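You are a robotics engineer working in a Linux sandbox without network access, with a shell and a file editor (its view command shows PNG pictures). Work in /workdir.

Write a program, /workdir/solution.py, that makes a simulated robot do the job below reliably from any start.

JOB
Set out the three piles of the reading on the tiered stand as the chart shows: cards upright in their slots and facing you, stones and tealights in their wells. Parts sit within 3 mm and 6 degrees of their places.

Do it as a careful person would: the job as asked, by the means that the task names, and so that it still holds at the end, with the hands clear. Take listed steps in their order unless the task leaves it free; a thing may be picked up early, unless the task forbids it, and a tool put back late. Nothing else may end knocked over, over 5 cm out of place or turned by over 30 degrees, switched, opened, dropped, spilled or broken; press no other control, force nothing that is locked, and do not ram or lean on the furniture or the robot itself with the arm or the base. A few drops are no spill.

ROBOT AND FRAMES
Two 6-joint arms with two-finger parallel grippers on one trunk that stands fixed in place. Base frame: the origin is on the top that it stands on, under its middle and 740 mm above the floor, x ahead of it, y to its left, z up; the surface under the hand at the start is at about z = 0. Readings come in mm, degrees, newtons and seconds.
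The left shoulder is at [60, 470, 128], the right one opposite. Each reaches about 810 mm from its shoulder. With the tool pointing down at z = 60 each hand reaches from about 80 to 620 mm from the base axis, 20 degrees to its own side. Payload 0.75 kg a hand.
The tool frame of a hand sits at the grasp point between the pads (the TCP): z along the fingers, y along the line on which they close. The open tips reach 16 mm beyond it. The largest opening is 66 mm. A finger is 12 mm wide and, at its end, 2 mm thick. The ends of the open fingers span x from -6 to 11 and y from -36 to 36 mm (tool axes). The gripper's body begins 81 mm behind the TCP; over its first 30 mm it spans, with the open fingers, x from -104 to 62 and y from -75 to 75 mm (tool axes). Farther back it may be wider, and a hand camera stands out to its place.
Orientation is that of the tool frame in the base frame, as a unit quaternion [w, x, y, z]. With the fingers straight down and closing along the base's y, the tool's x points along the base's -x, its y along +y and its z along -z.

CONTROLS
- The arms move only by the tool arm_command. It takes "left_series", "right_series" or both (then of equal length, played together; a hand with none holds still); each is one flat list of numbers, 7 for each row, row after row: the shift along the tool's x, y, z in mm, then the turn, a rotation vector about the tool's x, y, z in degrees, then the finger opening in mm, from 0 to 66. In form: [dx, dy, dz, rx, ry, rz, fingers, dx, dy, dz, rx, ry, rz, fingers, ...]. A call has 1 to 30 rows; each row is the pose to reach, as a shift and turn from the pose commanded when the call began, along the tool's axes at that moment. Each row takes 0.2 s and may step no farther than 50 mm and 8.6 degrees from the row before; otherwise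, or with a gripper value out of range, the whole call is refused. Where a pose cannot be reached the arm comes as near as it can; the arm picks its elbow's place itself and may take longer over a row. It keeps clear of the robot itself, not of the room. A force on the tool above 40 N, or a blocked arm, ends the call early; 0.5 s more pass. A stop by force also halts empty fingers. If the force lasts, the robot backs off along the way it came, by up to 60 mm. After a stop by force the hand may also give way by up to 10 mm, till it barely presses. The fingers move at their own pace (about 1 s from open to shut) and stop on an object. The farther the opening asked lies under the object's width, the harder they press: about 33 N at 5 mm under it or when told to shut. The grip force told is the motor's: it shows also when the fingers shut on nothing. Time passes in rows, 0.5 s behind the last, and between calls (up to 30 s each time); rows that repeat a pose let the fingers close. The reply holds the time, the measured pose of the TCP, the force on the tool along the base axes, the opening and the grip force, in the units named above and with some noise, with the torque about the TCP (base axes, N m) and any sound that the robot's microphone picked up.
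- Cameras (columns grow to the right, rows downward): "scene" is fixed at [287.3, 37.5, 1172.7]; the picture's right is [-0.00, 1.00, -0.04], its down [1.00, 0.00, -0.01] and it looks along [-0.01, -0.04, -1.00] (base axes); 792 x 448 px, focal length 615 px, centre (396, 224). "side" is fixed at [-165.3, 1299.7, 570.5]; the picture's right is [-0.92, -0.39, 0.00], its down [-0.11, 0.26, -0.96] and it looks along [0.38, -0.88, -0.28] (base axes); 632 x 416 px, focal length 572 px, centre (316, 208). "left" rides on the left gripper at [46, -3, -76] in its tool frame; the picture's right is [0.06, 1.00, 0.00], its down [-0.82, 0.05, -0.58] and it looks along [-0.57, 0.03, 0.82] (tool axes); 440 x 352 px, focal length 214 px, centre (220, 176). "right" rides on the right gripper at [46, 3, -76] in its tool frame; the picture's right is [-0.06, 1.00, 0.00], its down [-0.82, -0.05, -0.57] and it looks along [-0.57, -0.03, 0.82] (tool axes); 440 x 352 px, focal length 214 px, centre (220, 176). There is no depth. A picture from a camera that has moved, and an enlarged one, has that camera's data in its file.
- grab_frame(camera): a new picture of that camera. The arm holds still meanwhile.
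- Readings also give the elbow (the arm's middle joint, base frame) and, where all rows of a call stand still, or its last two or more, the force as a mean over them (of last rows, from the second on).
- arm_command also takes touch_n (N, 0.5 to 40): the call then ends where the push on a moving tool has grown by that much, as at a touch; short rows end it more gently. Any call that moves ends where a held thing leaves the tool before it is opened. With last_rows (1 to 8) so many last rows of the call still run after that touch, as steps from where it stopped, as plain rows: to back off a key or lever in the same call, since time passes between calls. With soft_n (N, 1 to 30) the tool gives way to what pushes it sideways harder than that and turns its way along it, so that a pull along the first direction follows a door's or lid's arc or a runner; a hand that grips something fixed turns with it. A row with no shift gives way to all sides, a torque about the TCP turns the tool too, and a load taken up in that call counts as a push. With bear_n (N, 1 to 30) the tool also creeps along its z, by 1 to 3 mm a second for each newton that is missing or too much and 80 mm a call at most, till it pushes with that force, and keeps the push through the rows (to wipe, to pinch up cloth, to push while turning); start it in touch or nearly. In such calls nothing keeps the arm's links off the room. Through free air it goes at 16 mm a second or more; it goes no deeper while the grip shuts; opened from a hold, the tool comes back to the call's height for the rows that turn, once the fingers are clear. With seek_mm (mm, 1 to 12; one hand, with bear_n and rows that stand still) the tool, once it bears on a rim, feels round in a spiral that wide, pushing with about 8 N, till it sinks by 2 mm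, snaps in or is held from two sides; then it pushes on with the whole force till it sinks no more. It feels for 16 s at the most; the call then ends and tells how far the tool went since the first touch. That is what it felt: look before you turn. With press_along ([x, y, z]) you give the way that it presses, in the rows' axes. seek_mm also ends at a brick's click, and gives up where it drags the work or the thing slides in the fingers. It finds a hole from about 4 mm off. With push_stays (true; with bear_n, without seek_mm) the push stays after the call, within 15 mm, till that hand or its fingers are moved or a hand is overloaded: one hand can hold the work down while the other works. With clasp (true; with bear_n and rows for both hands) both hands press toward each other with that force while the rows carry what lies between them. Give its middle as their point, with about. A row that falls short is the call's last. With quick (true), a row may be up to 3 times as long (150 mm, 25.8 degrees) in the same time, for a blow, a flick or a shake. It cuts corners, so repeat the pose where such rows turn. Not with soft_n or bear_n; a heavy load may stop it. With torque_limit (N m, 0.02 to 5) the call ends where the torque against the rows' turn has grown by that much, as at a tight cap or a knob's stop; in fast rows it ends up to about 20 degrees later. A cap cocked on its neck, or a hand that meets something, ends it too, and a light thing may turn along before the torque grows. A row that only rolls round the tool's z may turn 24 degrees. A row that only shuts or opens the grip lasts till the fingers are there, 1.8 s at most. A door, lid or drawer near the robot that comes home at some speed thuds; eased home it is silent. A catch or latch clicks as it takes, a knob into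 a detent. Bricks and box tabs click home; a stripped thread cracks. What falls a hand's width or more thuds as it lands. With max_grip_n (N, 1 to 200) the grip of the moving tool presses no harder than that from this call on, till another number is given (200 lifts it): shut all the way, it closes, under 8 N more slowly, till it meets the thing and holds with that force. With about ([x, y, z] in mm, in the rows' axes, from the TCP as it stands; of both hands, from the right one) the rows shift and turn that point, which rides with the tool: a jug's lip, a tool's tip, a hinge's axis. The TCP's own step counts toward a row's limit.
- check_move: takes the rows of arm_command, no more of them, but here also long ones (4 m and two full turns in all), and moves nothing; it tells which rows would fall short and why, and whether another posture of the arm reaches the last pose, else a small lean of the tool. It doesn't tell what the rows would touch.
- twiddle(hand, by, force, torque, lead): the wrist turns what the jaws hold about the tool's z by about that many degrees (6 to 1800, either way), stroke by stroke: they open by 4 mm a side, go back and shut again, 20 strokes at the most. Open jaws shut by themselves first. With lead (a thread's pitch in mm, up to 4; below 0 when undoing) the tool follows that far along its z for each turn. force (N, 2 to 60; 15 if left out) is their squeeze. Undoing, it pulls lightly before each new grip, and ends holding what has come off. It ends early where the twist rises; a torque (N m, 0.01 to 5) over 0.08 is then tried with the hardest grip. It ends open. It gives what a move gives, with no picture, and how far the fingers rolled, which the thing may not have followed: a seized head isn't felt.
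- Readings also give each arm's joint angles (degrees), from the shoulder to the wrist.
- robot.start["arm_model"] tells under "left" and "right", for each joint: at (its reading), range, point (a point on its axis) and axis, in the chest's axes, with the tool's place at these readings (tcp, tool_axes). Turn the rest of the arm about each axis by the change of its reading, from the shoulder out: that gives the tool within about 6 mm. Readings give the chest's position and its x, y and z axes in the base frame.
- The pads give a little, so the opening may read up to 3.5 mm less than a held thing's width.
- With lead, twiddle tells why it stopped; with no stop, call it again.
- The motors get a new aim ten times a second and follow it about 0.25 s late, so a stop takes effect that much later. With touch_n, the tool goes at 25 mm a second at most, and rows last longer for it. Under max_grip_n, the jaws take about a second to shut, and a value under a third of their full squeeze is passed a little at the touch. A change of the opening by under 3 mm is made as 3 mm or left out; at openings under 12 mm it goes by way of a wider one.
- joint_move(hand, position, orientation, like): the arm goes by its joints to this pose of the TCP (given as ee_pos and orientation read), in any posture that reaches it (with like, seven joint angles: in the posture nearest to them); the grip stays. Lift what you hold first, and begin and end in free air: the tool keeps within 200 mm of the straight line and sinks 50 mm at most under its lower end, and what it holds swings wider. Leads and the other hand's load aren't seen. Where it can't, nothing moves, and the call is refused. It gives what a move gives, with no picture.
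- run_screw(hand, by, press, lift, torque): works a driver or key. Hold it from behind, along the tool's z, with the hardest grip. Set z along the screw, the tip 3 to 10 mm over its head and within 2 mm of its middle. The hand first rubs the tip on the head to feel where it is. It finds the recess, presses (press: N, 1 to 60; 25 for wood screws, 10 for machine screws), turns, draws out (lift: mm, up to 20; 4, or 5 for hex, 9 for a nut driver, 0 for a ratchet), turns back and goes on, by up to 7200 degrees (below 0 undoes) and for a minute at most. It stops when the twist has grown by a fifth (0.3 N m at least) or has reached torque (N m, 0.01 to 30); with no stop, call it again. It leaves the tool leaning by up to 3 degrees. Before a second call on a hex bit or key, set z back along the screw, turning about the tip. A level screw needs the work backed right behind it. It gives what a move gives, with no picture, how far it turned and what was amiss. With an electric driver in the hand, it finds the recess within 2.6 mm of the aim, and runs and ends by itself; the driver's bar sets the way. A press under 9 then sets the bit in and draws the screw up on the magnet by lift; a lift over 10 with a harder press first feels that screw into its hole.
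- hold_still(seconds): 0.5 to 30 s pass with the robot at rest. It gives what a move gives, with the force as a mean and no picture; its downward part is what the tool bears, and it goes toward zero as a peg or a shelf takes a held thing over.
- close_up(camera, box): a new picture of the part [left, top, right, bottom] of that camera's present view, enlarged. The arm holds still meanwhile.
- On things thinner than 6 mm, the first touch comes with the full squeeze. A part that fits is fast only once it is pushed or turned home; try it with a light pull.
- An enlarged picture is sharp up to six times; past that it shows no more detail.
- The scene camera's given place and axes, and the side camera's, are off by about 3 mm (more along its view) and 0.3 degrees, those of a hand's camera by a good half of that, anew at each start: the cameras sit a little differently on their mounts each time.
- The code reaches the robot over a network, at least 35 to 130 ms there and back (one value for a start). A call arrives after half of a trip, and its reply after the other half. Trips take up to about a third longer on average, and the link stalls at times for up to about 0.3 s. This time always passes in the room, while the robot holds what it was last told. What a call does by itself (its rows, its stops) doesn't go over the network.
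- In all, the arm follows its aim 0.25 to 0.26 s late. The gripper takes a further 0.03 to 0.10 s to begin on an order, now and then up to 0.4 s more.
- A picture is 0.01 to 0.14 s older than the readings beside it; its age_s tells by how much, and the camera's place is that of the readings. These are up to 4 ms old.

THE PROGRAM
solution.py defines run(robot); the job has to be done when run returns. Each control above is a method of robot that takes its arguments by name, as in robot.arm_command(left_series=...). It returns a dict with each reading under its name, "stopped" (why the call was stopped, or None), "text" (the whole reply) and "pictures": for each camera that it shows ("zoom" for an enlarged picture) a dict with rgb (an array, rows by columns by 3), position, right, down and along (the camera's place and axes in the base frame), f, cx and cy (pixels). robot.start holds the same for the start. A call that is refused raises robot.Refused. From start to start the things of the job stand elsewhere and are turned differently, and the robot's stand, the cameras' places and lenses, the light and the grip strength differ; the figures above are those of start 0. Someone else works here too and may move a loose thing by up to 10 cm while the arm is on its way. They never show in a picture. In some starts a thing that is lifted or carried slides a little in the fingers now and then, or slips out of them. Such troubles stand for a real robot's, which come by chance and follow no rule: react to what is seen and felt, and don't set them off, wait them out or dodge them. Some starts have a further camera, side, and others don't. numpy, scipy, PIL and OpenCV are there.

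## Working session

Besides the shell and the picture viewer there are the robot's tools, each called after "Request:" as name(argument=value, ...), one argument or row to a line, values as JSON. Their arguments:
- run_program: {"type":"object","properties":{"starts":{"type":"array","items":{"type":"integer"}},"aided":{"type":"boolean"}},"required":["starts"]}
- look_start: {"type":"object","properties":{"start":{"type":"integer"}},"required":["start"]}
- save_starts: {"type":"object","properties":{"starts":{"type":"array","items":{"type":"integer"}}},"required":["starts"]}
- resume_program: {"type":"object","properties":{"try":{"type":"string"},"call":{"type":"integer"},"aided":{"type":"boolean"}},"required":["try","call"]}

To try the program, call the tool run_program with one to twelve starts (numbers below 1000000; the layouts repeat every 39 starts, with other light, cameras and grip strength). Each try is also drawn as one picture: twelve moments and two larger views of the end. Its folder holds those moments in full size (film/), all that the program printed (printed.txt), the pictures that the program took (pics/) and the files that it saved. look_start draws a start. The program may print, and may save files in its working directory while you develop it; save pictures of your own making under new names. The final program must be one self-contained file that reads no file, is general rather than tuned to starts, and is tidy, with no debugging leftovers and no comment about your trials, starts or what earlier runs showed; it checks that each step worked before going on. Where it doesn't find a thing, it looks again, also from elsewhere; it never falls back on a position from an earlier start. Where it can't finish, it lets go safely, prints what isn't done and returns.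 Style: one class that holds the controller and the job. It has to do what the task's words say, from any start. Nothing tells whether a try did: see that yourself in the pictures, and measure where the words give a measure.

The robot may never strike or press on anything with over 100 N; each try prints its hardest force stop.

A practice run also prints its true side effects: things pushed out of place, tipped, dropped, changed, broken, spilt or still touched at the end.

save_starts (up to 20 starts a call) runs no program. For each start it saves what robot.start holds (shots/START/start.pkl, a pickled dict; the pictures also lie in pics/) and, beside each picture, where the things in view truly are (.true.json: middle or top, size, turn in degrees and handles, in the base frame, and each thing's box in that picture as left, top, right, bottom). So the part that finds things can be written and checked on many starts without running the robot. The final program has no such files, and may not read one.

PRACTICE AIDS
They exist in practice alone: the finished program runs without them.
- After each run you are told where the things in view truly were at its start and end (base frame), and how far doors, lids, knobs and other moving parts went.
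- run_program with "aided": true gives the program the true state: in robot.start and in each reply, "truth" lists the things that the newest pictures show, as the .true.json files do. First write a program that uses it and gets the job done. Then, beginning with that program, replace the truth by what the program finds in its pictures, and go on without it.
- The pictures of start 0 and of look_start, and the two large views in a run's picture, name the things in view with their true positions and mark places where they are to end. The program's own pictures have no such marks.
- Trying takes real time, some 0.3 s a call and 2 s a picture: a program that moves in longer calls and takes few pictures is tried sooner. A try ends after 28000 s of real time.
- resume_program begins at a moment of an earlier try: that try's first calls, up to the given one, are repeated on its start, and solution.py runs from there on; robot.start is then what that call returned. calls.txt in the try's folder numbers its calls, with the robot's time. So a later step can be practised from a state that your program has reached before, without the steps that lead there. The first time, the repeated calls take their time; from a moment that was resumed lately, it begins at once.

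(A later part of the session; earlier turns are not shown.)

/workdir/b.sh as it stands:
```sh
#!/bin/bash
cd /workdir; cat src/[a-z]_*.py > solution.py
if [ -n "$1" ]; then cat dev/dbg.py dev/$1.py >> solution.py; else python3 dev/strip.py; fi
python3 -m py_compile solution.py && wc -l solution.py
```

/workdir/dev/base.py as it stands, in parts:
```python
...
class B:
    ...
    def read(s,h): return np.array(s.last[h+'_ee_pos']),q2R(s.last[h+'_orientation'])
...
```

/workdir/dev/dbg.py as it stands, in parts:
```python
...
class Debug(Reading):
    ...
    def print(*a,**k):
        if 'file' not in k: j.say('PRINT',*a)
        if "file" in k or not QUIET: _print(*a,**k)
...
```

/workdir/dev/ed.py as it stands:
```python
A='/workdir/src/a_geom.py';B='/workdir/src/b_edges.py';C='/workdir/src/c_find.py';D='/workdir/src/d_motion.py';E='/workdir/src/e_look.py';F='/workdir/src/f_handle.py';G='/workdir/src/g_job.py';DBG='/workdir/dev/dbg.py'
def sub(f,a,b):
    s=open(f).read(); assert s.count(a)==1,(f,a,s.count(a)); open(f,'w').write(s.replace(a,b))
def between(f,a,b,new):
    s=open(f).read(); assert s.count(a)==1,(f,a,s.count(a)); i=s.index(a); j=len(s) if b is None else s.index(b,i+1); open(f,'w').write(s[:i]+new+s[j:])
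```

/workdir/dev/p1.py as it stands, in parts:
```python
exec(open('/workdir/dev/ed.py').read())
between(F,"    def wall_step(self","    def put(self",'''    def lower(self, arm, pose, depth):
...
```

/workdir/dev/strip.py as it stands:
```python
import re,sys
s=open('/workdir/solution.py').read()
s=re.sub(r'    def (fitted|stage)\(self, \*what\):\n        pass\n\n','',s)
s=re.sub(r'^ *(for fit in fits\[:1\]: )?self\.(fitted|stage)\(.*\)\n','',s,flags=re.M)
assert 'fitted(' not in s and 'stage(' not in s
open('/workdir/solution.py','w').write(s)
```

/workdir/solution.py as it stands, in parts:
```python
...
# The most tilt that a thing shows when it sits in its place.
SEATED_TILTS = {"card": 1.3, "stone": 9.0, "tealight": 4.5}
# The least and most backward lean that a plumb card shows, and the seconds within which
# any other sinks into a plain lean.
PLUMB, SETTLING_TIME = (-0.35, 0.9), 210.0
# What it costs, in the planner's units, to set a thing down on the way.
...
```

```bash
cd /workdir; python3 - <<'E'
import re,glob,collections
import numpy as np
g=collections.defaultdict(list); first=collections.defaultdict(list)
for f in sorted(glob.glob('runs/0[23][15678]_*/notes.txt')+glob.glob('runs/033_*/notes.txt')):
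    L=open(f).read().split('\n'); 
    for i,l in enumerate(L):
        m=re.search(r'== (DONE|NO PLAN) (\w+ card) \[ ?(\S+) .*\] (\S+) true \(\[(\S+), .*\], (\d+)\)',l)
        if not m: continue
        fresh=any('off true' in x for x in L[max(0,i-7):i])
        if fresh: continue
        g[(int(m.group(6)),round(float(m.group(5))))].append(float(m.group(4)))
for k in sorted(g):
    v=np.array(g[k]); print('true tilt,x',k,len(v),np.percentile(v,[0,50,90,97,99,100]).round(2), np.sort(v)[-6:])
E
```

```text
true tilt,x (0, -77) 3 [0.1  0.1  0.18 0.19 0.2  0.2 ] [0.1 0.1 0.2]
true tilt,x (0, -2) 5 [0.   0.1  0.58 0.66 0.69 0.7 ] [0.  0.1 0.1 0.4 0.7]
true tilt,x (0, -1) 510 [0.   0.2  0.4  0.57 0.6  0.6 ] [0.6 0.6 0.6 0.6 0.6 0.6]
true tilt,x (0, 0) 165 [0.   0.2  0.5  0.6  0.64 0.8 ] [0.6 0.6 0.6 0.6 0.7 0.8]
true tilt,x (0, 1) 11 [0.2 0.3 0.5 0.5 0.5 0.5] [0.3 0.4 0.5 0.5 0.5 0.5]
true tilt,x (0, 103) 2 [0.1  0.15 0.19 0.2  0.2  0.2 ] [0.1 0.2]
true tilt,x (1, -2) 3 [0.7  1.2  1.28 1.29 1.3  1.3 ] [0.7 1.2 1.3]
true tilt,x (1, -1) 20 [0.1  0.3  0.61 0.74 0.78 0.8 ] [0.6 0.6 0.6 0.6 0.7 0.8]
true tilt,x (1, 1) 1 [0.6 0.6 0.6 0.6 0.6 0.6] [0.6]
true tilt,x (2, -3) 1 [1.5 1.5 1.5 1.5 1.5 1.5] [1.5]
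true tilt,x (2, -2) 1 [1.5 1.5 1.5 1.5 1.5 1.5] [1.5]
true tilt,x (3, -4) 1 [3.2 3.2 3.2 3.2 3.2 3.2] [3.2]
true tilt,x (4, -5) 1 [3.8 3.8 3.8 3.8 3.8 3.8] [3.8]
true tilt,x (5, -6) 2 [4.6  4.75 4.87 4.89 4.9  4.9 ] [4.6 4.9]
true tilt,x (5, 4) 1 [4.9 4.9 4.9 4.9 4.9 4.9] [4.9]
true tilt,x (5, 5) 11 [4.6  4.9  5.2  5.27 5.29 5.3 ] [4.9 5.  5.  5.1 5.2 5.3]
true tilt,x (5, 6) 11 [4.6 5.2 5.4 5.4 5.4 5.4] [5.2 5.3 5.3 5.4 5.4 5.4]
true tilt,x (5, 7) 2 [5.2  5.3  5.38 5.39 5.4  5.4 ] [5.2 5.4]
true tilt,x (8, -55) 1 [8.5 8.5 8.5 8.5 8.5 8.5] [8.5]
true tilt,x (17, 50) 1 [17.1 17.1 17.1 17.1 17.1 17.1] [17.1]
true tilt,x (23, 23) 4 [22.8 22.8 22.8 22.8 22.8 22.8] [22.8 22.8 22.8 22.8]
true tilt,x (24, -56) 1 [24.6 24.6 24.6 24.6 24.6 24.6] [24.6]
true tilt,x (27, -21) 1 [27.6 27.6 27.6 27.6 27.6 27.6] [27.6]
true tilt,x (48, 24) 4 [48.4  48.4  48.47 48.49 48.5  48.5 ] [48.4 48.4 48.4 48.5]
true tilt,x (64, 53) 1 [115.8 115.8 115.8 115.8 115.8 115.8] [115.8]
true tilt,x (83, 41) 3 [82.5  82.6  82.68 82.69 82.7  82.7 ] [82.5 82.6 82.7]
true tilt,x (90, -280) 1 [90.3 90.3 90.3 90.3 90.3 90.3] [90.3]
true tilt,x (90, -240) 4 [90.1  90.15 90.2  90.2  90.2  90.2 ] [90.1 90.1 90.2 90.2]
true tilt,x (90, -232) 3 [89.7  89.7  90.18 90.26 90.29 90.3 ] [89.7 89.7 90.3]
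true tilt,x (90, -67) 4 [89.7  89.8  90.01 90.07 90.09 90.1 ] [89.7 89.8 89.8 90.1]
true tilt,x (90, 28) 3 [89.1  89.2  89.28 89.29 89.3  89.3 ] [89.1 89.2 89.3]
true tilt,x (90, 74) 1 [89.5 89.5 89.5 89.5 89.5 89.5] [89.5]
true tilt,x (92, -236) 1 [92.3 92.3 92.3 92.3 92.3 92.3] [92.3]
true tilt,x (94, -141) 4 [86.6  90.05 93.47 93.49 93.5  93.5 ] [86.6 86.7 93.4 93.5]
true tilt,x (95, 109) 1 [94.9 94.9 94.9 94.9 94.9 94.9] [94.9]
true tilt,x (113, 86) 2 [112.9  112.95 112.99 113.   113.   113.  ] [112.9 113. ]
true tilt,x (119, -117) 1 [61.1 61.1 61.1 61.1 61.1 61.1] [61.1]
true tilt,x (120, 82) 2 [119.7 119.7 119.7 119.7 119.7 119.7] [119.7 119.7]
```

```bash
cd /workdir; python3 - <<'E'
exec(open('/workdir/dev/ed.py').read())
sub(D,'(-0.35, 0.9), 210.0','(-0.2, 0.75), 210.0')
sub(D,'{"card": 1.3, "stone": 9.0','{"card": 1.0, "stone": 9.0')
E
./b.sh; cp solution.py /tmp/solution_036.py; rm -rf /tmp/src_036; cp -r src /tmp/src_036; diff /tmp/solution_032.py solution.py; awk 'length>100' solution.py | wc -l; grep -nE "open\(|pickle|truth|stage\(|fitted\(" solution.py
```

```text
2476 solution.py
1031,1033c1031,1034
< SEATED_TILTS = {"card": 1.3, "stone": 9.0, "tealight": 4.5}
< # Seconds within which a card that is not quite plumb sinks into a plain lean.
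< SETTLING_TIME = 210.0
---
> SEATED_TILTS = {"card": 1.0, "stone": 9.0, "tealight": 4.5}
> # The least and most backward lean that a plumb card shows, and the seconds within which
> # any other sinks into a plain lean.
> PLUMB, SETTLING_TIME = (-0.2, 0.75), 210.0
1592,1593c1593,1594
<             vars(thing).update(pose=None, exact=False, done=False, plumb=True, fallen=False,
<                                let_go=0.0, lost_at=self.stand[:3, 3], false_leads=[])
---
>             vars(thing).update(pose=None, exact=False, done=False, fallen=False, let_go=0.0,
>                                lost_at=self.stand[:3, 3], false_leads=[])
2275c2276
<                 aside = self.wrist_step(arm, shifted(entry, -3 * pose[:3, 0]), foot, 0.9)
---
>                 aside = self.wrist_step(arm, shifted(entry, -3.5 * pose[:3, 0]), foot, 0.9)
2280c2281
<         """Tip a card that leans back between the open fingers upright; whether it is.
---
>         """Tip a card that leans back between the open fingers upright, by gentle nudges.
2287c2288
<         self.trim(arm, shifted(arm.tool, (-2.8 - off) * seat[:3, 0]), tip, 0.6)
---
>         self.trim(arm, shifted(arm.tool, (-1.0 - off) * seat[:3, 0]), tip, 0.6)
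2292c2293
<             if not card.exact or difference(seat, card.pose)[4] < 0.9:
---
>             if not card.exact or difference(seat, card.pose)[4] < PLUMB[1]:
2294c2295,2300
<         return not card.exact or -0.35 < difference(seat, card.pose)[4] < 0.9
---
> 
>     @staticmethod
>     def plumb(thing):
>         """Whether a thing will stay as it stands, rather than sink into a lean."""
>         lean = angle_between(thing.pose[:3, 0], UP) - 90
>         return thing.kind != "card" or PLUMB[0] < lean < PLUMB[1]
2301c2307
<         pose = seat @ frame(axes=turn(1, 2.0 * (thing.kind == "card")))
---
>         pose = seat @ frame(axes=turn(1, 1.4 * (thing.kind == "card")))
2319c2325
<             thing.plumb = self.stand_up(arm, watcher, thing, seat)
---
>             self.stand_up(arm, watcher, thing, seat)
2322a2329
>             thing.exact = thing.exact and self.plumb(thing)
2405c2412
<                 thing.done = thing.plumb and self.in_place(thing)
---
>                 thing.done = self.in_place(thing) and self.plumb(thing)
2440c2447
<             while thing.kind == "card" and self.time < thing.let_go + SETTLING_TIME:
---
>             while thing.kind == "card" and self.time < placed[-1].let_go + SETTLING_TIME:
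0
```

Request:
run_program(
  starts=[2001,2004,2007,2010,2013,2015,2019,2022,2025,2028,2031,2034],
)

```text
start 2001: the program ran to its end; ended at 1739 s after 868 calls; force stops 0; side effects: none; picture: runs/036_start2001/film.png
truly, at the start (base frame, mm): moon card middle [312.0, -345.0, 82.0], turned -90.0 degrees; flame card middle [282.0, 345.0, 82.0], turned -90.0 degrees; leaf card middle [382.0, 345.0, 82.0], turned -90.0 degrees; heart card middle [432.0, -345.0, 82.0], turned -90.0 degrees; sun card middle [252.0, -345.0, 82.0], turned -90.0 degrees; star card middle [432.0, 345.0, 82.0], turned -90.0 degrees; river card middle [332.0, 345.0, 82.0], turned -90.0 degrees; key card middle [372.0, -345.0, 82.0], turned -90.0 degrees; feather card middle [232.0, 345.0, 82.0], turned -90.0 degrees; jade marker middle [326.0, -456.0, 15.0], turned 18.0 degrees; yellow tealight middle [323.0, 237.0, 17.0], turned 90.0 degrees; rose quartz marker middle [171.0, 238.0, 30.0], turned 108.0 degrees; teal tealight middle [303.0, -252.0, 17.0], turned 164.0 degrees; lapis marker middle [438.0, 27.0, 30.0], turned -94.0 degrees; pink tealight middle [441.0, -75.0, 17.0], turned -150.0 degrees; sun cloth middle [439.0, 564.0, 25.0], its own corners [[325.0, 579.0, 54.0], [368.0, 530.0, 1.0], [599.0, 545.0, 15.0], [464.0, 706.0, 12.0]], 31% lying open
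truly, at the end (base frame, mm): moon card middle [371.0, 117.0, 138.0], turned -90.0 degrees; flame card middle [371.0, -1.0, 138.0], turned -90.0 degrees; leaf card middle [371.0, -118.0, 138.0], turned -90.0 degrees; heart card middle [329.0, 119.0, 113.0], turned -90.0 degrees; sun card middle [329.0, -1.0, 113.0], turned -90.0 degrees; star card middle [329.0, -118.0, 113.0], turned -90.0 degrees; river card middle [287.0, 118.0, 88.0], turned -90.0 degrees; key card middle [287.0, 1.0, 88.0], turned -90.0 degrees; feather card middle [287.0, -119.0, 88.0], turned -90.0 degrees; jade marker middle [226.0, 148.0, 40.0], turned -162.0 degrees; yellow tealight middle [226.0, 90.0, 30.0], turned 89.0 degrees; rose quartz marker middle [226.0, 30.0, 40.0], turned 136.0 degrees; teal tealight middle [226.0, -26.0, 30.0], turned 176.0 degrees; lapis marker middle [226.0, -88.0, 40.0], turned -54.0 degrees; pink tealight middle [226.0, -144.0, 30.0], turned -66.0 degrees; sun cloth middle [439.0, 564.0, 25.0], its own corners [[325.0, 579.0, 54.0], [368.0, 530.0, 1.0], [599.0, 545.0, 15.0], [464.0, 706.0, 12.0]], 31% lying open
the pink stone of pile 2 has not come with the hand
the right arm was stopped in row 8 (right hand): the held thing left the tool; the commanded pose is now the measured one
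The reading is set out.

start 2004: the program ran to its end; ended at 1519 s after 879 calls; force stops 0; side effects: none; picture: runs/036_start2004/film.png
truly, at the start (base frame, mm): moon card middle [312.0, -345.0, 82.0], turned -90.0 degrees; flame card middle [282.0, 345.0, 82.0], turned -90.0 degrees; leaf card middle [382.0, 345.0, 82.0], turned -90.0 degrees; heart card middle [432.0, -345.0, 82.0], turned -90.0 degrees; sun card middle [252.0, -345.0, 82.0], turned -90.0 degrees; star card middle [432.0, 345.0, 82.0], turned -90.0 degrees; river card middle [332.0, 345.0, 82.0], turned -90.0 degrees; key card middle [372.0, -345.0, 82.0], turned -90.0 degrees; feather card middle [232.0, 345.0, 82.0], turned -90.0 degrees; jade marker middle [493.0, -74.0, 14.0], turned 85.0 degrees; yellow tealight middle [305.0, 227.0, 17.0], turned -139.0 degrees; rose quartz marker middle [215.0, 243.0, 30.0], turned -163.0 degrees; teal tealight middle [243.0, -237.0, 17.0], turned 90.0 degrees; lapis marker middle [427.0, 75.0, 30.0], turned 87.0 degrees; pink tealight middle [427.0, -240.0, 17.0], turned 90.0 degrees; tiered stand middle [291.0, 0.0, 46.0], turned -90.0 degrees
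truly, at the end (base frame, mm): moon card middle [372.0, 118.0, 138.0], turned -90.0 degrees; flame card middle [371.0, 0.0, 138.0], turned -90.0 degrees; leaf card middle [371.0, -118.0, 138.0], turned -90.0 degrees; heart card middle [329.0, 117.0, 113.0], turned -90.0 degrees; sun card middle [329.0, -1.0, 113.0], turned -90.0 degrees; star card middle [329.0, -119.0, 113.0], turned -90.0 degrees; river card middle [287.0, 117.0, 88.0], turned -90.0 degrees; key card middle [288.0, -1.0, 88.0], turned -90.0 degrees; feather card middle [287.0, -117.0, 88.0], turned -90.0 degrees; jade marker middle [227.0, 148.0, 40.0], turned 135.0 degrees; yellow tealight middle [227.0, 90.0, 30.0], turned -84.0 degrees; rose quartz marker middle [226.0, 30.0, 40.0], turned -136.0 degrees; teal tealight middle [226.0, -26.0, 30.0], turned 68.0 degrees; lapis marker middle [227.0, -87.0, 40.0], turned 162.0 degrees; pink tealight middle [226.0, -144.0, 30.0], turned 74.0 degrees; sun cloth middle [439.0, 564.0, 25.0], its own corners [[325.0, 579.0, 54.0], [368.0, 530.0, 1.0], [599.0, 545.0, 15.0], [464.0, 706.0, 12.0]], 31% lying open
The reading is set out.

start 2007: the program ran to its end; ended at 1260 s after 643 calls; force stops 0; side effects: none; picture: runs/036_start2007/film.png
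truly, at the start (base frame, mm): moon card middle [312.0, -345.0, 82.0], turned -90.0 degrees; flame card middle [282.0, 345.0, 82.0], turned -90.0 degrees; leaf card middle [382.0, 345.0, 82.0], turned -90.0 degrees; heart card middle [432.0, -345.0, 82.0], turned -90.0 degrees; sun card middle [252.0, -345.0, 82.0], turned -90.0 degrees; star card middle [432.0, 345.0, 82.0], turned -90.0 degrees; river card middle [332.0, 345.0, 82.0], turned -90.0 degrees; key card middle [372.0, -345.0, 82.0], turned -90.0 degrees; feather card middle [232.0, 345.0, 82.0], turned -90.0 degrees; jade marker middle [432.0, -188.0, 30.0], turned -75.0 degrees; yellow tealight middle [375.0, 256.0, 17.0], turned -177.0 degrees; rose quartz marker middle [191.0, 251.0, 30.0], turned 86.0 degrees; teal tealight middle [374.0, -229.0, 17.0], turned -94.0 degrees; lapis marker middle [453.0, 162.0, 30.0], turned -120.0 degrees; pink tealight middle [444.0, -111.0, 17.0], turned -45.0 degrees; sun cloth middle [439.0, 564.0, 25.0], its own corners [[325.0, 579.0, 54.0], [368.0, 530.0, 1.0], [599.0, 545.0, 15.0], [464.0, 706.0, 12.0]], 31% lying open
truly, at the end (base frame, mm): moon card middle [371.0, 118.0, 138.0], turned -90.0 degrees; flame card middle [372.0, 0.0, 138.0], turned -90.0 degrees; leaf card middle [371.0, -117.0, 138.0], turned -90.0 degrees; heart card middle [329.0, 117.0, 113.0], turned -90.0 degrees; sun card middle [329.0, -1.0, 113.0], turned -90.0 degrees; star card middle [330.0, -117.0, 113.0], turned -90.0 degrees; river card middle [287.0, 117.0, 88.0], turned -90.0 degrees; key card middle [287.0, 0.0, 88.0], turned -90.0 degrees; feather card middle [287.0, -118.0, 88.0], turned -90.0 degrees; jade marker middle [226.0, 149.0, 40.0], turned -95.0 degrees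; yellow tealight middle [226.0, 91.0, 30.0], turned -172.0 degrees; rose quartz marker middle [225.0, 30.0, 40.0], turned 119.0 degrees; teal tealight middle [226.0, -27.0, 30.0], turned -112.0 degrees; lapis marker middle [226.0, -87.0, 40.0], turned -156.0 degrees; pink tealight middle [226.0, -144.0, 30.0], turned -28.0 degrees; sun cloth middle [439.0, 564.0, 25.0], its own corners [[325.0, 579.0, 54.0], [368.0, 530.0, 1.0], [599.0, 545.0, 15.0], [464.0, 706.0, 12.0]], 31% lying open
The reading is set out.

start 2010: the program ran to its end; ended at 1214 s after 637 calls; force stops 0; side effects: none; picture: runs/036_start2010/film.png
truly, at the start (base frame, mm): moon card middle [312.0, -345.0, 82.0], turned -90.0 degrees; flame card middle [282.0, 345.0, 82.0], turned -90.0 degrees; leaf card middle [382.0, 345.0, 82.0], turned -90.0 degrees; heart card middle [432.0, -345.0, 82.0], turned -90.0 degrees; sun card middle [252.0, -345.0, 82.0], turned -90.0 degrees; star card middle [432.0, 345.0, 82.0], turned -90.0 degrees; river card middle [332.0, 345.0, 82.0], turned -90.0 degrees; key card middle [372.0, -345.0, 82.0], turned -90.0 degrees; feather card middle [232.0, 345.0, 82.0], turned -90.0 degrees; jade marker middle [442.0, -98.0, 30.0], turned 107.0 degrees; yellow tealight middle [296.0, 242.0, 17.0], turned 0.0 degrees; rose quartz marker middle [243.0, 223.0, 30.0], turned 81.0 degrees; teal tealight middle [300.0, -255.0, 17.0], turned 122.0 degrees; lapis marker middle [446.0, -18.0, 30.0], turned -122.0 degrees; pink tealight middle [432.0, -185.0, 17.0], turned -144.0 degrees; tiered stand middle [291.0, 0.0, 46.0], turned -90.0 degrees
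truly, at the end (base frame, mm): moon card middle [371.0, 118.0, 138.0], turned -90.0 degrees; flame card middle [371.0, -1.0, 138.0], turned -90.0 degrees; leaf card middle [372.0, -118.0, 138.0], turned -90.0 degrees; heart card middle [329.0, 118.0, 113.0], turned -90.0 degrees; sun card middle [329.0, 0.0, 113.0], turned -90.0 degrees; star card middle [329.0, -118.0, 113.0], turned -90.0 degrees; river card middle [287.0, 117.0, 88.0], turned -90.0 degrees; key card middle [287.0, -1.0, 88.0], turned -90.0 degrees; feather card middle [287.0, -119.0, 88.0], turned -90.0 degrees; jade marker middle [226.0, 150.0, 40.0], turned 75.0 degrees; yellow tealight middle [226.0, 91.0, 30.0], turned 44.0 degrees; rose quartz marker middle [226.0, 31.0, 40.0], turned 63.0 degrees; teal tealight middle [225.0, -27.0, 30.0], turned 134.0 degrees; lapis marker middle [227.0, -86.0, 40.0], turned -142.0 degrees; pink tealight middle [226.0, -144.0, 30.0], turned -73.0 degrees; sun cloth middle [439.0, 564.0, 25.0], its own corners [[325.0, 579.0, 54.0], [368.0, 530.0, 1.0], [599.0, 545.0, 15.0], [464.0, 706.0, 12.0]], 31% lying open
The reading is set out.

start 2013: the program ran to its end; ended at 1618 s after 941 calls; force stops 0; side effects: none; picture: runs/036_start2013/film.png
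truly, at the start (base frame, mm): moon card middle [312.0, -345.0, 82.0], turned -90.0 degrees; flame card middle [282.0, 345.0, 82.0], turned -90.0 degrees; leaf card middle [382.0, 345.0, 82.0], turned -90.0 degrees; heart card middle [432.0, -345.0, 82.0], turned -90.0 degrees; sun card middle [252.0, -345.0, 82.0], turned -90.0 degrees; star card middle [432.0, 345.0, 82.0], turned -90.0 degrees; river card middle [332.0, 345.0, 82.0], turned -90.0 degrees; key card middle [372.0, -345.0, 82.0], turned -90.0 degrees; feather card middle [232.0, 345.0, 82.0], turned -90.0 degrees; jade marker middle [346.0, -216.0, 30.0], turned 107.0 degrees; yellow tealight middle [204.0, 226.0, 17.0], turned -2.0 degrees; rose quartz marker middle [380.0, 463.0, 14.0], turned 165.0 degrees; teal tealight middle [243.0, -237.0, 17.0], turned 90.0 degrees; lapis marker middle [486.0, 138.0, 14.0], turned 86.0 degrees; pink tealight middle [455.0, -41.0, 17.0], turned -4.0 degrees; sun cloth middle [439.0, 564.0, 25.0], its own corners [[325.0, 579.0, 54.0], [360.0, 534.0, 1.0], [599.0, 545.0, 16.0], [464.0, 706.0, 12.0]], 30% lying open
truly, at the end (base frame, mm): moon card middle [371.0, 118.0, 138.0], turned -90.0 degrees; flame card middle [371.0, 1.0, 138.0], turned -90.0 degrees; leaf card middle [372.0, -119.0, 138.0], turned -90.0 degrees; heart card middle [329.0, 118.0, 113.0], turned -90.0 degrees; sun card middle [329.0, -2.0, 113.0], turned -90.0 degrees; star card middle [329.0, -117.0, 113.0], turned -90.0 degrees; river card middle [287.0, 118.0, 88.0], turned -90.0 degrees; key card middle [287.0, -1.0, 88.0], turned -90.0 degrees; feather card middle [287.0, -118.0, 88.0], turned -90.0 degrees; jade marker middle [226.0, 150.0, 40.0], turned 93.0 degrees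; yellow tealight middle [226.0, 90.0, 30.0], turned -4.0 degrees; rose quartz marker middle [225.0, 31.0, 40.0], turned 60.0 degrees; teal tealight middle [226.0, -26.0, 30.0], turned 104.0 degrees; lapis marker middle [226.0, -87.0, 40.0], turned -15.0 degrees; pink tealight middle [226.0, -144.0, 30.0], turned 13.0 degrees; sun cloth middle [439.0, 565.0, 25.0], its own corners [[325.0, 579.0, 52.0], [361.0, 535.0, 0.0], [599.0, 546.0, 16.0], [464.0, 706.0, 12.0]], 30% lying open
The reading is set out.

start 2015: the program ran to its end; ended at 1663 s after 867 calls; force stops 0; side effects: none; picture: runs/036_start2015/film.png
truly, at the start (base frame, mm): moon card middle [312.0, -445.0, 82.0], turned -90.0 degrees; flame card middle [282.0, 245.0, 82.0], turned -90.0 degrees; leaf card middle [382.0, 245.0, 82.0], turned -90.0 degrees; heart card middle [432.0, -445.0, 82.0], turned -90.0 degrees; sun card middle [252.0, -445.0, 82.0], turned -90.0 degrees; star card middle [432.0, 245.0, 82.0], turned -90.0 degrees; river card middle [332.0, 245.0, 82.0], turned -90.0 degrees; key card middle [372.0, -445.0, 82.0], turned -90.0 degrees; feather card middle [232.0, 245.0, 82.0], turned -90.0 degrees; jade marker middle [304.0, -325.0, 30.0], turned -78.0 degrees; yellow tealight middle [323.0, 137.0, 17.0], turned 90.0 degrees; rose quartz marker middle [203.0, 125.0, 30.0], turned -33.0 degrees; teal tealight middle [243.0, -337.0, 17.0], turned 90.0 degrees; lapis marker middle [446.0, -72.0, 30.0], turned 137.0 degrees; pink tealight middle [465.0, -255.0, 14.0], turned -75.0 degrees; sun cloth middle [439.0, 464.0, 25.0], its own corners [[325.0, 479.0, 54.0], [368.0, 430.0, 1.0], [598.0, 445.0, 15.0], [463.0, 606.0, 12.0]], 31% lying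 open
truly, at the end (base frame, mm): moon card middle [371.0, 19.0, 138.0], turned -90.0 degrees; flame card middle [371.0, -101.0, 138.0], turned -90.0 degrees; leaf card middle [371.0, -217.0, 138.0], turned -90.0 degrees; heart card middle [330.0, 19.0, 113.0], turned -90.0 degrees; sun card middle [329.0, -100.0, 113.0], turned -90.0 degrees; star card middle [330.0, -218.0, 113.0], turned -90.0 degrees; river card middle [287.0, 19.0, 88.0], turned -90.0 degrees; key card middle [288.0, -99.0, 88.0], turned -90.0 degrees; feather card middle [287.0, -217.0, 88.0], turned -90.0 degrees; jade marker middle [225.0, 50.0, 40.0], turned -73.0 degrees; yellow tealight middle [226.0, -8.0, 30.0], turned 78.0 degrees; rose quartz marker middle [227.0, -70.0, 40.0], turned -36.0 degrees; teal tealight middle [227.0, -126.0, 30.0], turned 124.0 degrees; lapis marker middle [225.0, -187.0, 40.0], turned 107.0 degrees; pink tealight middle [227.0, -244.0, 30.0], turned -22.0 degrees; sun cloth middle [439.0, 464.0, 25.0], its own corners [[325.0, 479.0, 54.0], [368.0, 430.0, 1.0], [598.0, 445.0, 15.0], [463.0, 606.0, 12.0]], 31% lying open
the green stone of pile 1 has been moved
The reading is set out.

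start 2019: the program ran to its end; ended at 1680 s after 865 calls; force stops 0; side effects: none; picture: runs/036_start2019/film.png
truly, at the start (base frame, mm): moon card middle [312.0, -395.0, 82.0], turned -90.0 degrees; flame card middle [282.0, 295.0, 82.0], turned -90.0 degrees; leaf card middle [382.0, 295.0, 82.0], turned -90.0 degrees; heart card middle [432.0, -395.0, 82.0], turned -90.0 degrees; sun card middle [252.0, -395.0, 82.0], turned -90.0 degrees; star card middle [432.0, 295.0, 82.0], turned -90.0 degrees; river card middle [332.0, 295.0, 82.0], turned -90.0 degrees; key card middle [372.0, -395.0, 82.0], turned -90.0 degrees; feather card middle [232.0, 295.0, 82.0], turned -90.0 degrees; jade marker middle [419.0, -310.0, 30.0], turned 64.0 degrees; yellow tealight middle [323.0, 187.0, 17.0], turned 90.0 degrees; rose quartz marker middle [242.0, 161.0, 30.0], turned 86.0 degrees; teal tealight middle [272.0, -297.0, 17.0], turned -80.0 degrees; lapis marker middle [510.0, 242.0, 21.0], turned 127.0 degrees; pink tealight middle [452.0, -213.0, 17.0], turned -40.0 degrees; sun cloth middle [439.0, 514.0, 25.0], its own corners [[325.0, 529.0, 54.0], [368.0, 480.0, 1.0], [598.0, 495.0, 15.0], [463.0, 656.0, 12.0]], 31% lying open
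truly, at the end (base frame, mm): moon card middle [371.0, 68.0, 138.0], turned -90.0 degrees; flame card middle [372.0, -49.0, 138.0], turned -90.0 degrees; leaf card middle [371.0, -167.0, 138.0], turned -90.0 degrees; heart card middle [329.0, 68.0, 113.0], turned -90.0 degrees; sun card middle [329.0, -51.0, 113.0], turned -90.0 degrees; star card middle [329.0, -167.0, 113.0], turned -90.0 degrees; river card middle [287.0, 68.0, 88.0], turned -90.0 degrees; key card middle [287.0, -51.0, 88.0], turned -90.0 degrees; feather card middle [287.0, -167.0, 88.0], turned -90.0 degrees; jade marker middle [227.0, 99.0, 40.0], turned -146.0 degrees; yellow tealight middle [226.0, 41.0, 30.0], turned 71.0 degrees; rose quartz marker middle [226.0, -20.0, 40.0], turned 90.0 degrees; teal tealight middle [226.0, -76.0, 30.0], turned -90.0 degrees; lapis marker middle [225.0, -137.0, 40.0], turned 65.0 degrees; pink tealight middle [227.0, -194.0, 30.0], turned 9.0 degrees; sun cloth middle [439.0, 514.0, 25.0], its own corners [[325.0, 529.0, 54.0], [368.0, 480.0, 1.0], [598.0, 495.0, 15.0], [463.0, 656.0, 12.0]], 31% lying open
the blue stone of pile 3 has been moved
The reading is set out.

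start 2022: the program ran to its end; ended at 1273 s after 701 calls; force stops 0; side effects: none; picture: runs/036_start2022/film.png
truly, at the start (base frame, mm): moon card middle [312.0, -345.0, 82.0], turned -90.0 degrees; flame card middle [282.0, 345.0, 82.0], turned -90.0 degrees; leaf card middle [382.0, 345.0, 82.0], turned -90.0 degrees; heart card middle [432.0, -345.0, 82.0], turned -90.0 degrees; sun card middle [252.0, -345.0, 82.0], turned -90.0 degrees; star card middle [432.0, 345.0, 82.0], turned -90.0 degrees; river card middle [332.0, 345.0, 82.0], turned -90.0 degrees; key card middle [372.0, -345.0, 82.0], turned -90.0 degrees; feather card middle [232.0, 345.0, 82.0], turned -90.0 degrees; jade marker middle [324.0, -222.0, 30.0], turned 50.0 degrees; yellow tealight middle [378.0, 243.0, 17.0], turned 74.0 degrees; rose quartz marker middle [185.0, 250.0, 30.0], turned 63.0 degrees; teal tealight middle [243.0, -237.0, 17.0], turned 90.0 degrees; lapis marker middle [510.0, 311.0, 21.0], turned 136.0 degrees; pink tealight middle [443.0, -144.0, 17.0], turned 68.0 degrees; sun cloth middle [439.0, 564.0, 25.0], its own corners [[325.0, 579.0, 54.0], [368.0, 530.0, 1.0], [598.0, 545.0, 15.0], [463.0, 706.0, 12.0]], 31% lying open
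truly, at the end (base frame, mm): moon card middle [371.0, 119.0, 138.0], turned -90.0 degrees; flame card middle [371.0, 1.0, 138.0], turned -90.0 degrees; leaf card middle [372.0, -117.0, 138.0], turned -90.0 degrees; heart card middle [329.0, 119.0, 113.0], turned -90.0 degrees; sun card middle [329.0, 0.0, 113.0], turned -90.0 degrees; star card middle [329.0, -118.0, 113.0], turned -90.0 degrees; river card middle [287.0, 118.0, 88.0], turned -90.0 degrees; key card middle [287.0, 0.0, 88.0], turned -90.0 degrees; feather card middle [287.0, -119.0, 88.0], turned -90.0 degrees; jade marker middle [226.0, 149.0, 40.0], turned 23.0 degrees; yellow tealight middle [225.0, 90.0, 30.0], turned 71.0 degrees; rose quartz marker middle [226.0, 32.0, 40.0], turned 47.0 degrees; teal tealight middle [226.0, -26.0, 30.0], turned 103.0 degrees; lapis marker middle [226.0, -87.0, 40.0], turned -179.0 degrees; pink tealight middle [226.0, -144.0, 30.0], turned 109.0 degrees; sun cloth middle [439.0, 564.0, 25.0], its own corners [[325.0, 579.0, 54.0], [368.0, 530.0, 1.0], [598.0, 545.0, 15.0], [463.0, 706.0, 12.0]], 31% lying open
The reading is set out.

start 2025: the program ran to its end; ended at 1452 s after 858 calls; force stops 0; side effects: none; picture: runs/036_start2025/film.png
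truly, at the start (base frame, mm): moon card middle [312.0, -395.0, 82.0], turned -90.0 degrees; flame card middle [282.0, 295.0, 82.0], turned -90.0 degrees; leaf card middle [382.0, 295.0, 82.0], turned -90.0 degrees; heart card middle [432.0, -395.0, 82.0], turned -90.0 degrees; sun card middle [252.0, -395.0, 82.0], turned -90.0 degrees; star card middle [432.0, 295.0, 82.0], turned -90.0 degrees; river card middle [332.0, 295.0, 82.0], turned -90.0 degrees; key card middle [372.0, -395.0, 82.0], turned -90.0 degrees; feather card middle [232.0, 295.0, 82.0], turned -90.0 degrees; jade marker middle [440.0, -91.0, 30.0], turned -96.0 degrees; yellow tealight middle [361.0, 181.0, 17.0], turned 144.0 degrees; rose quartz marker middle [243.0, 187.0, 30.0], turned 130.0 degrees; teal tealight middle [463.0, -265.0, 15.0], turned -78.0 degrees; lapis marker middle [537.0, 227.0, 21.0], turned 13.0 degrees; pink tealight middle [320.0, -313.0, 17.0], turned -83.0 degrees; sun cloth middle [439.0, 514.0, 25.0], its own corners [[325.0, 529.0, 54.0], [368.0, 480.0, 1.0], [599.0, 495.0, 15.0], [464.0, 656.0, 12.0]], 31% lying open
truly, at the end (base frame, mm): moon card middle [371.0, 69.0, 138.0], turned -90.0 degrees; flame card middle [371.0, -50.0, 138.0], turned -90.0 degrees; leaf card middle [371.0, -167.0, 138.0], turned -90.0 degrees; heart card middle [329.0, 67.0, 113.0], turned -90.0 degrees; sun card middle [329.0, -49.0, 113.0], turned -90.0 degrees; star card middle [329.0, -168.0, 113.0], turned -90.0 degrees; river card middle [287.0, 68.0, 88.0], turned -90.0 degrees; key card middle [287.0, -49.0, 88.0], turned -90.0 degrees; feather card middle [287.0, -167.0, 88.0], turned -90.0 degrees; jade marker middle [225.0, 98.0, 40.0], turned -142.0 degrees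; yellow tealight middle [227.0, 41.0, 30.0], turned 141.0 degrees; rose quartz marker middle [226.0, -20.0, 40.0], turned 170.0 degrees; teal tealight middle [226.0, -77.0, 30.0], turned 172.0 degrees; lapis marker middle [226.0, -138.0, 40.0], turned -33.0 degrees; pink tealight middle [226.0, -194.0, 30.0], turned -138.0 degrees; sun cloth middle [439.0, 514.0, 25.0], its own corners [[325.0, 529.0, 54.0], [368.0, 480.0, 1.0], [599.0, 495.0, 15.0], [464.0, 656.0, 12.0]], 31% lying open
The reading is set out.

start 2028: the program ran to its end; ended at 1350 s after 782 calls; force stops 0; side effects: none; picture: runs/036_start2028/film.png
truly, at the start (base frame, mm): moon card middle [312.0, -345.0, 82.0], turned -90.0 degrees; flame card middle [282.0, 345.0, 82.0], turned -90.0 degrees; leaf card middle [382.0, 345.0, 82.0], turned -90.0 degrees; heart card middle [432.0, -345.0, 82.0], turned -90.0 degrees; sun card middle [252.0, -345.0, 82.0], turned -90.0 degrees; star card middle [432.0, 345.0, 82.0], turned -90.0 degrees; river card middle [332.0, 345.0, 82.0], turned -90.0 degrees; key card middle [372.0, -345.0, 82.0], turned -90.0 degrees; feather card middle [232.0, 345.0, 82.0], turned -90.0 degrees; jade marker middle [486.0, -107.0, 14.0], turned 76.0 degrees; yellow tealight middle [310.0, 231.0, 17.0], turned 137.0 degrees; rose quartz marker middle [235.0, 248.0, 30.0], turned 147.0 degrees; teal tealight middle [243.0, -237.0, 17.0], turned 90.0 degrees; lapis marker middle [506.0, 346.0, 21.0], turned -114.0 degrees; pink tealight middle [468.0, -173.0, 13.0], turned -48.0 degrees; tiered stand middle [291.0, 0.0, 46.0], turned -90.0 degrees
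truly, at the end (base frame, mm): moon card middle [372.0, 118.0, 138.0], turned -90.0 degrees; flame card middle [371.0, 1.0, 138.0], turned -90.0 degrees; leaf card middle [371.0, -118.0, 138.0], turned -90.0 degrees; heart card middle [329.0, 117.0, 113.0], turned -90.0 degrees; sun card middle [330.0, 1.0, 113.0], turned -90.0 degrees; star card middle [330.0, -117.0, 113.0], turned -90.0 degrees; river card middle [288.0, 119.0, 88.0], turned -90.0 degrees; key card middle [287.0, 1.0, 88.0], turned -90.0 degrees; feather card middle [288.0, -119.0, 88.0], turned -90.0 degrees; jade marker middle [227.0, 150.0, 40.0], turned 120.0 degrees; yellow tealight middle [226.0, 90.0, 30.0], turned 119.0 degrees; rose quartz marker middle [227.0, 30.0, 40.0], turned -154.0 degrees; teal tealight middle [227.0, -26.0, 30.0], turned 118.0 degrees; lapis marker middle [226.0, -87.0, 40.0], turned -66.0 degrees; pink tealight middle [226.0, -144.0, 30.0], turned 45.0 degrees; sun cloth middle [439.0, 564.0, 25.0], its own corners [[325.0, 579.0, 54.0], [368.0, 530.0, 1.0], [599.0, 545.0, 15.0], [464.0, 706.0, 12.0]], 31% lying open
The reading is set out.

start 2031: the program ran to its end; ended at 1315 s after 742 calls; force stops 0; side effects: none; picture: runs/036_start2031/film.png
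truly, at the start (base frame, mm): moon card middle [313.0, -345.0, 82.0], turned -90.0 degrees; flame card middle [283.0, 345.0, 82.0], turned -90.0 degrees; leaf card middle [383.0, 345.0, 82.0], turned -90.0 degrees; heart card middle [433.0, -345.0, 82.0], turned -90.0 degrees; sun card middle [253.0, -345.0, 82.0], turned -90.0 degrees; star card middle [433.0, 345.0, 82.0], turned -90.0 degrees; river card middle [333.0, 345.0, 82.0], turned -90.0 degrees; key card middle [373.0, -345.0, 82.0], turned -90.0 degrees; feather card middle [233.0, 345.0, 82.0], turned -90.0 degrees; jade marker middle [480.0, -161.0, 15.0], turned 130.0 degrees; yellow tealight middle [358.0, 235.0, 17.0], turned -134.0 degrees; rose quartz marker middle [115.0, 160.0, 15.0], turned 47.0 degrees; teal tealight middle [243.0, -237.0, 17.0], turned 90.0 degrees; lapis marker middle [473.0, 47.0, 21.0], turned 61.0 degrees; pink tealight middle [436.0, -52.0, 17.0], turned -112.0 degrees; sun cloth middle [439.0, 564.0, 25.0], its own corners [[325.0, 579.0, 54.0], [368.0, 530.0, 1.0], [599.0, 545.0, 15.0], [464.0, 706.0, 12.0]], 31% lying open
truly, at the end (base frame, mm): moon card middle [371.0, 117.0, 138.0], turned -90.0 degrees; flame card middle [371.0, 1.0, 138.0], turned -90.0 degrees; leaf card middle [371.0, -118.0, 138.0], turned -90.0 degrees; heart card middle [329.0, 118.0, 113.0], turned -90.0 degrees; sun card middle [329.0, 0.0, 113.0], turned -90.0 degrees; star card middle [329.0, -118.0, 113.0], turned -90.0 degrees; river card middle [287.0, 119.0, 88.0], turned -90.0 degrees; key card middle [287.0, 1.0, 88.0], turned -90.0 degrees; feather card middle [287.0, -118.0, 88.0], turned -90.0 degrees; jade marker middle [225.0, 149.0, 40.0], turned -151.0 degrees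; yellow tealight middle [227.0, 91.0, 30.0], turned -138.0 degrees; rose quartz marker middle [227.0, 32.0, 40.0], turned -123.0 degrees; teal tealight middle [226.0, -26.0, 30.0], turned 122.0 degrees; lapis marker middle [226.0, -88.0, 40.0], turned 4.0 degrees; pink tealight middle [226.0, -144.0, 30.0], turned 131.0 degrees; sun cloth middle [439.0, 564.0, 25.0], its own corners [[325.0, 579.0, 54.0], [368.0, 530.0, 1.0], [599.0, 545.0, 15.0], [464.0, 706.0, 12.0]], 31% lying open
The reading is set out.

start 2034: the program ran to its end; ended at 1825 s after 1148 calls; force stops 0; side effects: none; picture: runs/036_start2034/film.png
truly, at the start (base frame, mm): moon card middle [312.0, -345.0, 82.0], turned -90.0 degrees; flame card middle [282.0, 345.0, 82.0], turned -90.0 degrees; leaf card middle [382.0, 345.0, 82.0], turned -90.0 degrees; heart card middle [432.0, -345.0, 82.0], turned -90.0 degrees; sun card middle [252.0, -345.0, 82.0], turned -90.0 degrees; star card middle [432.0, 345.0, 82.0], turned -90.0 degrees; river card middle [332.0, 345.0, 82.0], turned -90.0 degrees; key card middle [372.0, -345.0, 82.0], turned -90.0 degrees; feather card middle [232.0, 345.0, 82.0], turned -90.0 degrees; jade marker middle [291.0, -253.0, 30.0], turned 6.0 degrees; yellow tealight middle [323.0, 237.0, 17.0], turned 90.0 degrees; rose quartz marker middle [202.0, 247.0, 30.0], turned -82.0 degrees; teal tealight middle [243.0, -237.0, 17.0], turned 90.0 degrees; lapis marker middle [432.0, 111.0, 30.0], turned -160.0 degrees; pink tealight middle [345.0, -249.0, 17.0], turned 162.0 degrees; sun cloth middle [439.0, 564.0, 25.0], its own corners [[325.0, 579.0, 54.0], [368.0, 530.0, 1.0], [599.0, 545.0, 15.0], [464.0, 706.0, 12.0]], 31% lying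 open
truly, at the end (base frame, mm): moon card middle [371.0, 116.0, 138.0], turned -90.0 degrees; flame card middle [371.0, 1.0, 138.0], turned -90.0 degrees; leaf card middle [371.0, -117.0, 138.0], turned -90.0 degrees; heart card middle [329.0, 119.0, 113.0], turned -90.0 degrees; sun card middle [329.0, 1.0, 113.0], turned -90.0 degrees; star card middle [329.0, -117.0, 113.0], turned -90.0 degrees; river card middle [287.0, 118.0, 88.0], turned -90.0 degrees; key card middle [287.0, 0.0, 88.0], turned -90.0 degrees; feather card middle [287.0, -118.0, 88.0], turned -90.0 degrees; jade marker middle [226.0, 150.0, 40.0], turned 111.0 degrees; yellow tealight middle [226.0, 91.0, 30.0], turned 78.0 degrees; rose quartz marker middle [227.0, 30.0, 40.0], turned -70.0 degrees; teal tealight middle [226.0, -26.0, 30.0], turned 12.0 degrees; lapis marker middle [226.0, -88.0, 40.0], turned -97.0 degrees; pink tealight middle [226.0, -144.0, 30.0], turned 107.0 degrees; sun cloth middle [439.0, 564.0, 25.0], its own corners [[325.0, 579.0, 54.0], [368.0, 530.0, 1.0], [599.0, 545.0, 15.0], [464.0, 706.0, 12.0]], 31% lying open
The reading is set out.
```

```bash
cd /workdir && cmp solution.py /tmp/solution_036.py && echo same && wc -l solution.py && python3 -m py_compile solution.py && echo compiled && grep -nE "open\(|pickle|np\.load|imwrite|imread|truth|\.save\(" solution.py; ls runs/036_start2001; cat runs/036_start2001/printed.txt | tail -40
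```

```text
same
2476 solution.py
compiled
calls.txt
film
film.png
pics
printed.txt
solution.py
the pink stone of pile 2 has not come with the hand
the right arm was stopped in row 8 (right hand): the held thing left the tool; the commanded pose is now the measured one
The reading is set out.
```

View /workdir/runs/036_start2001/film.png

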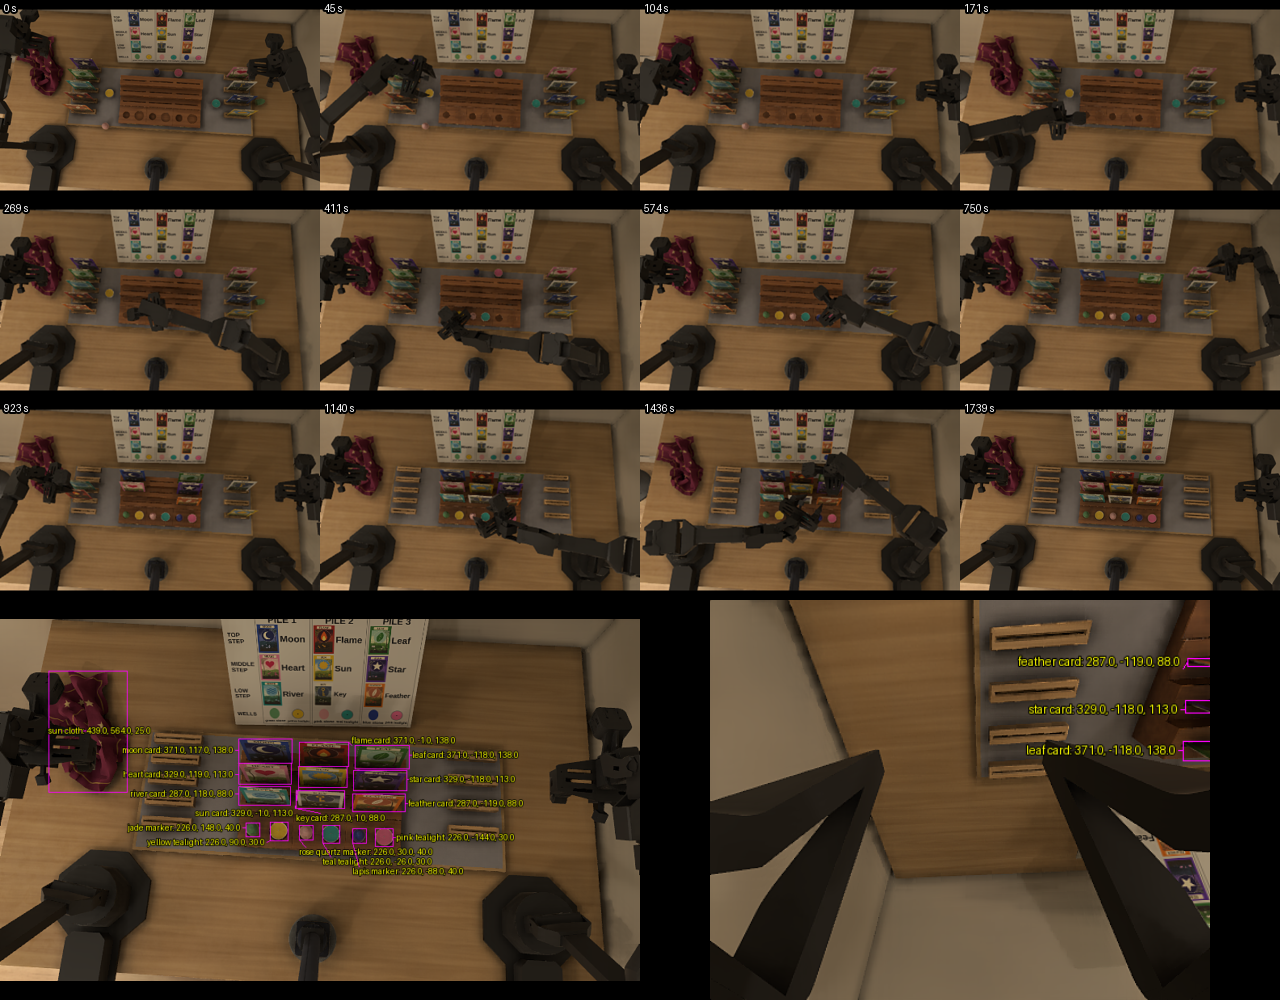

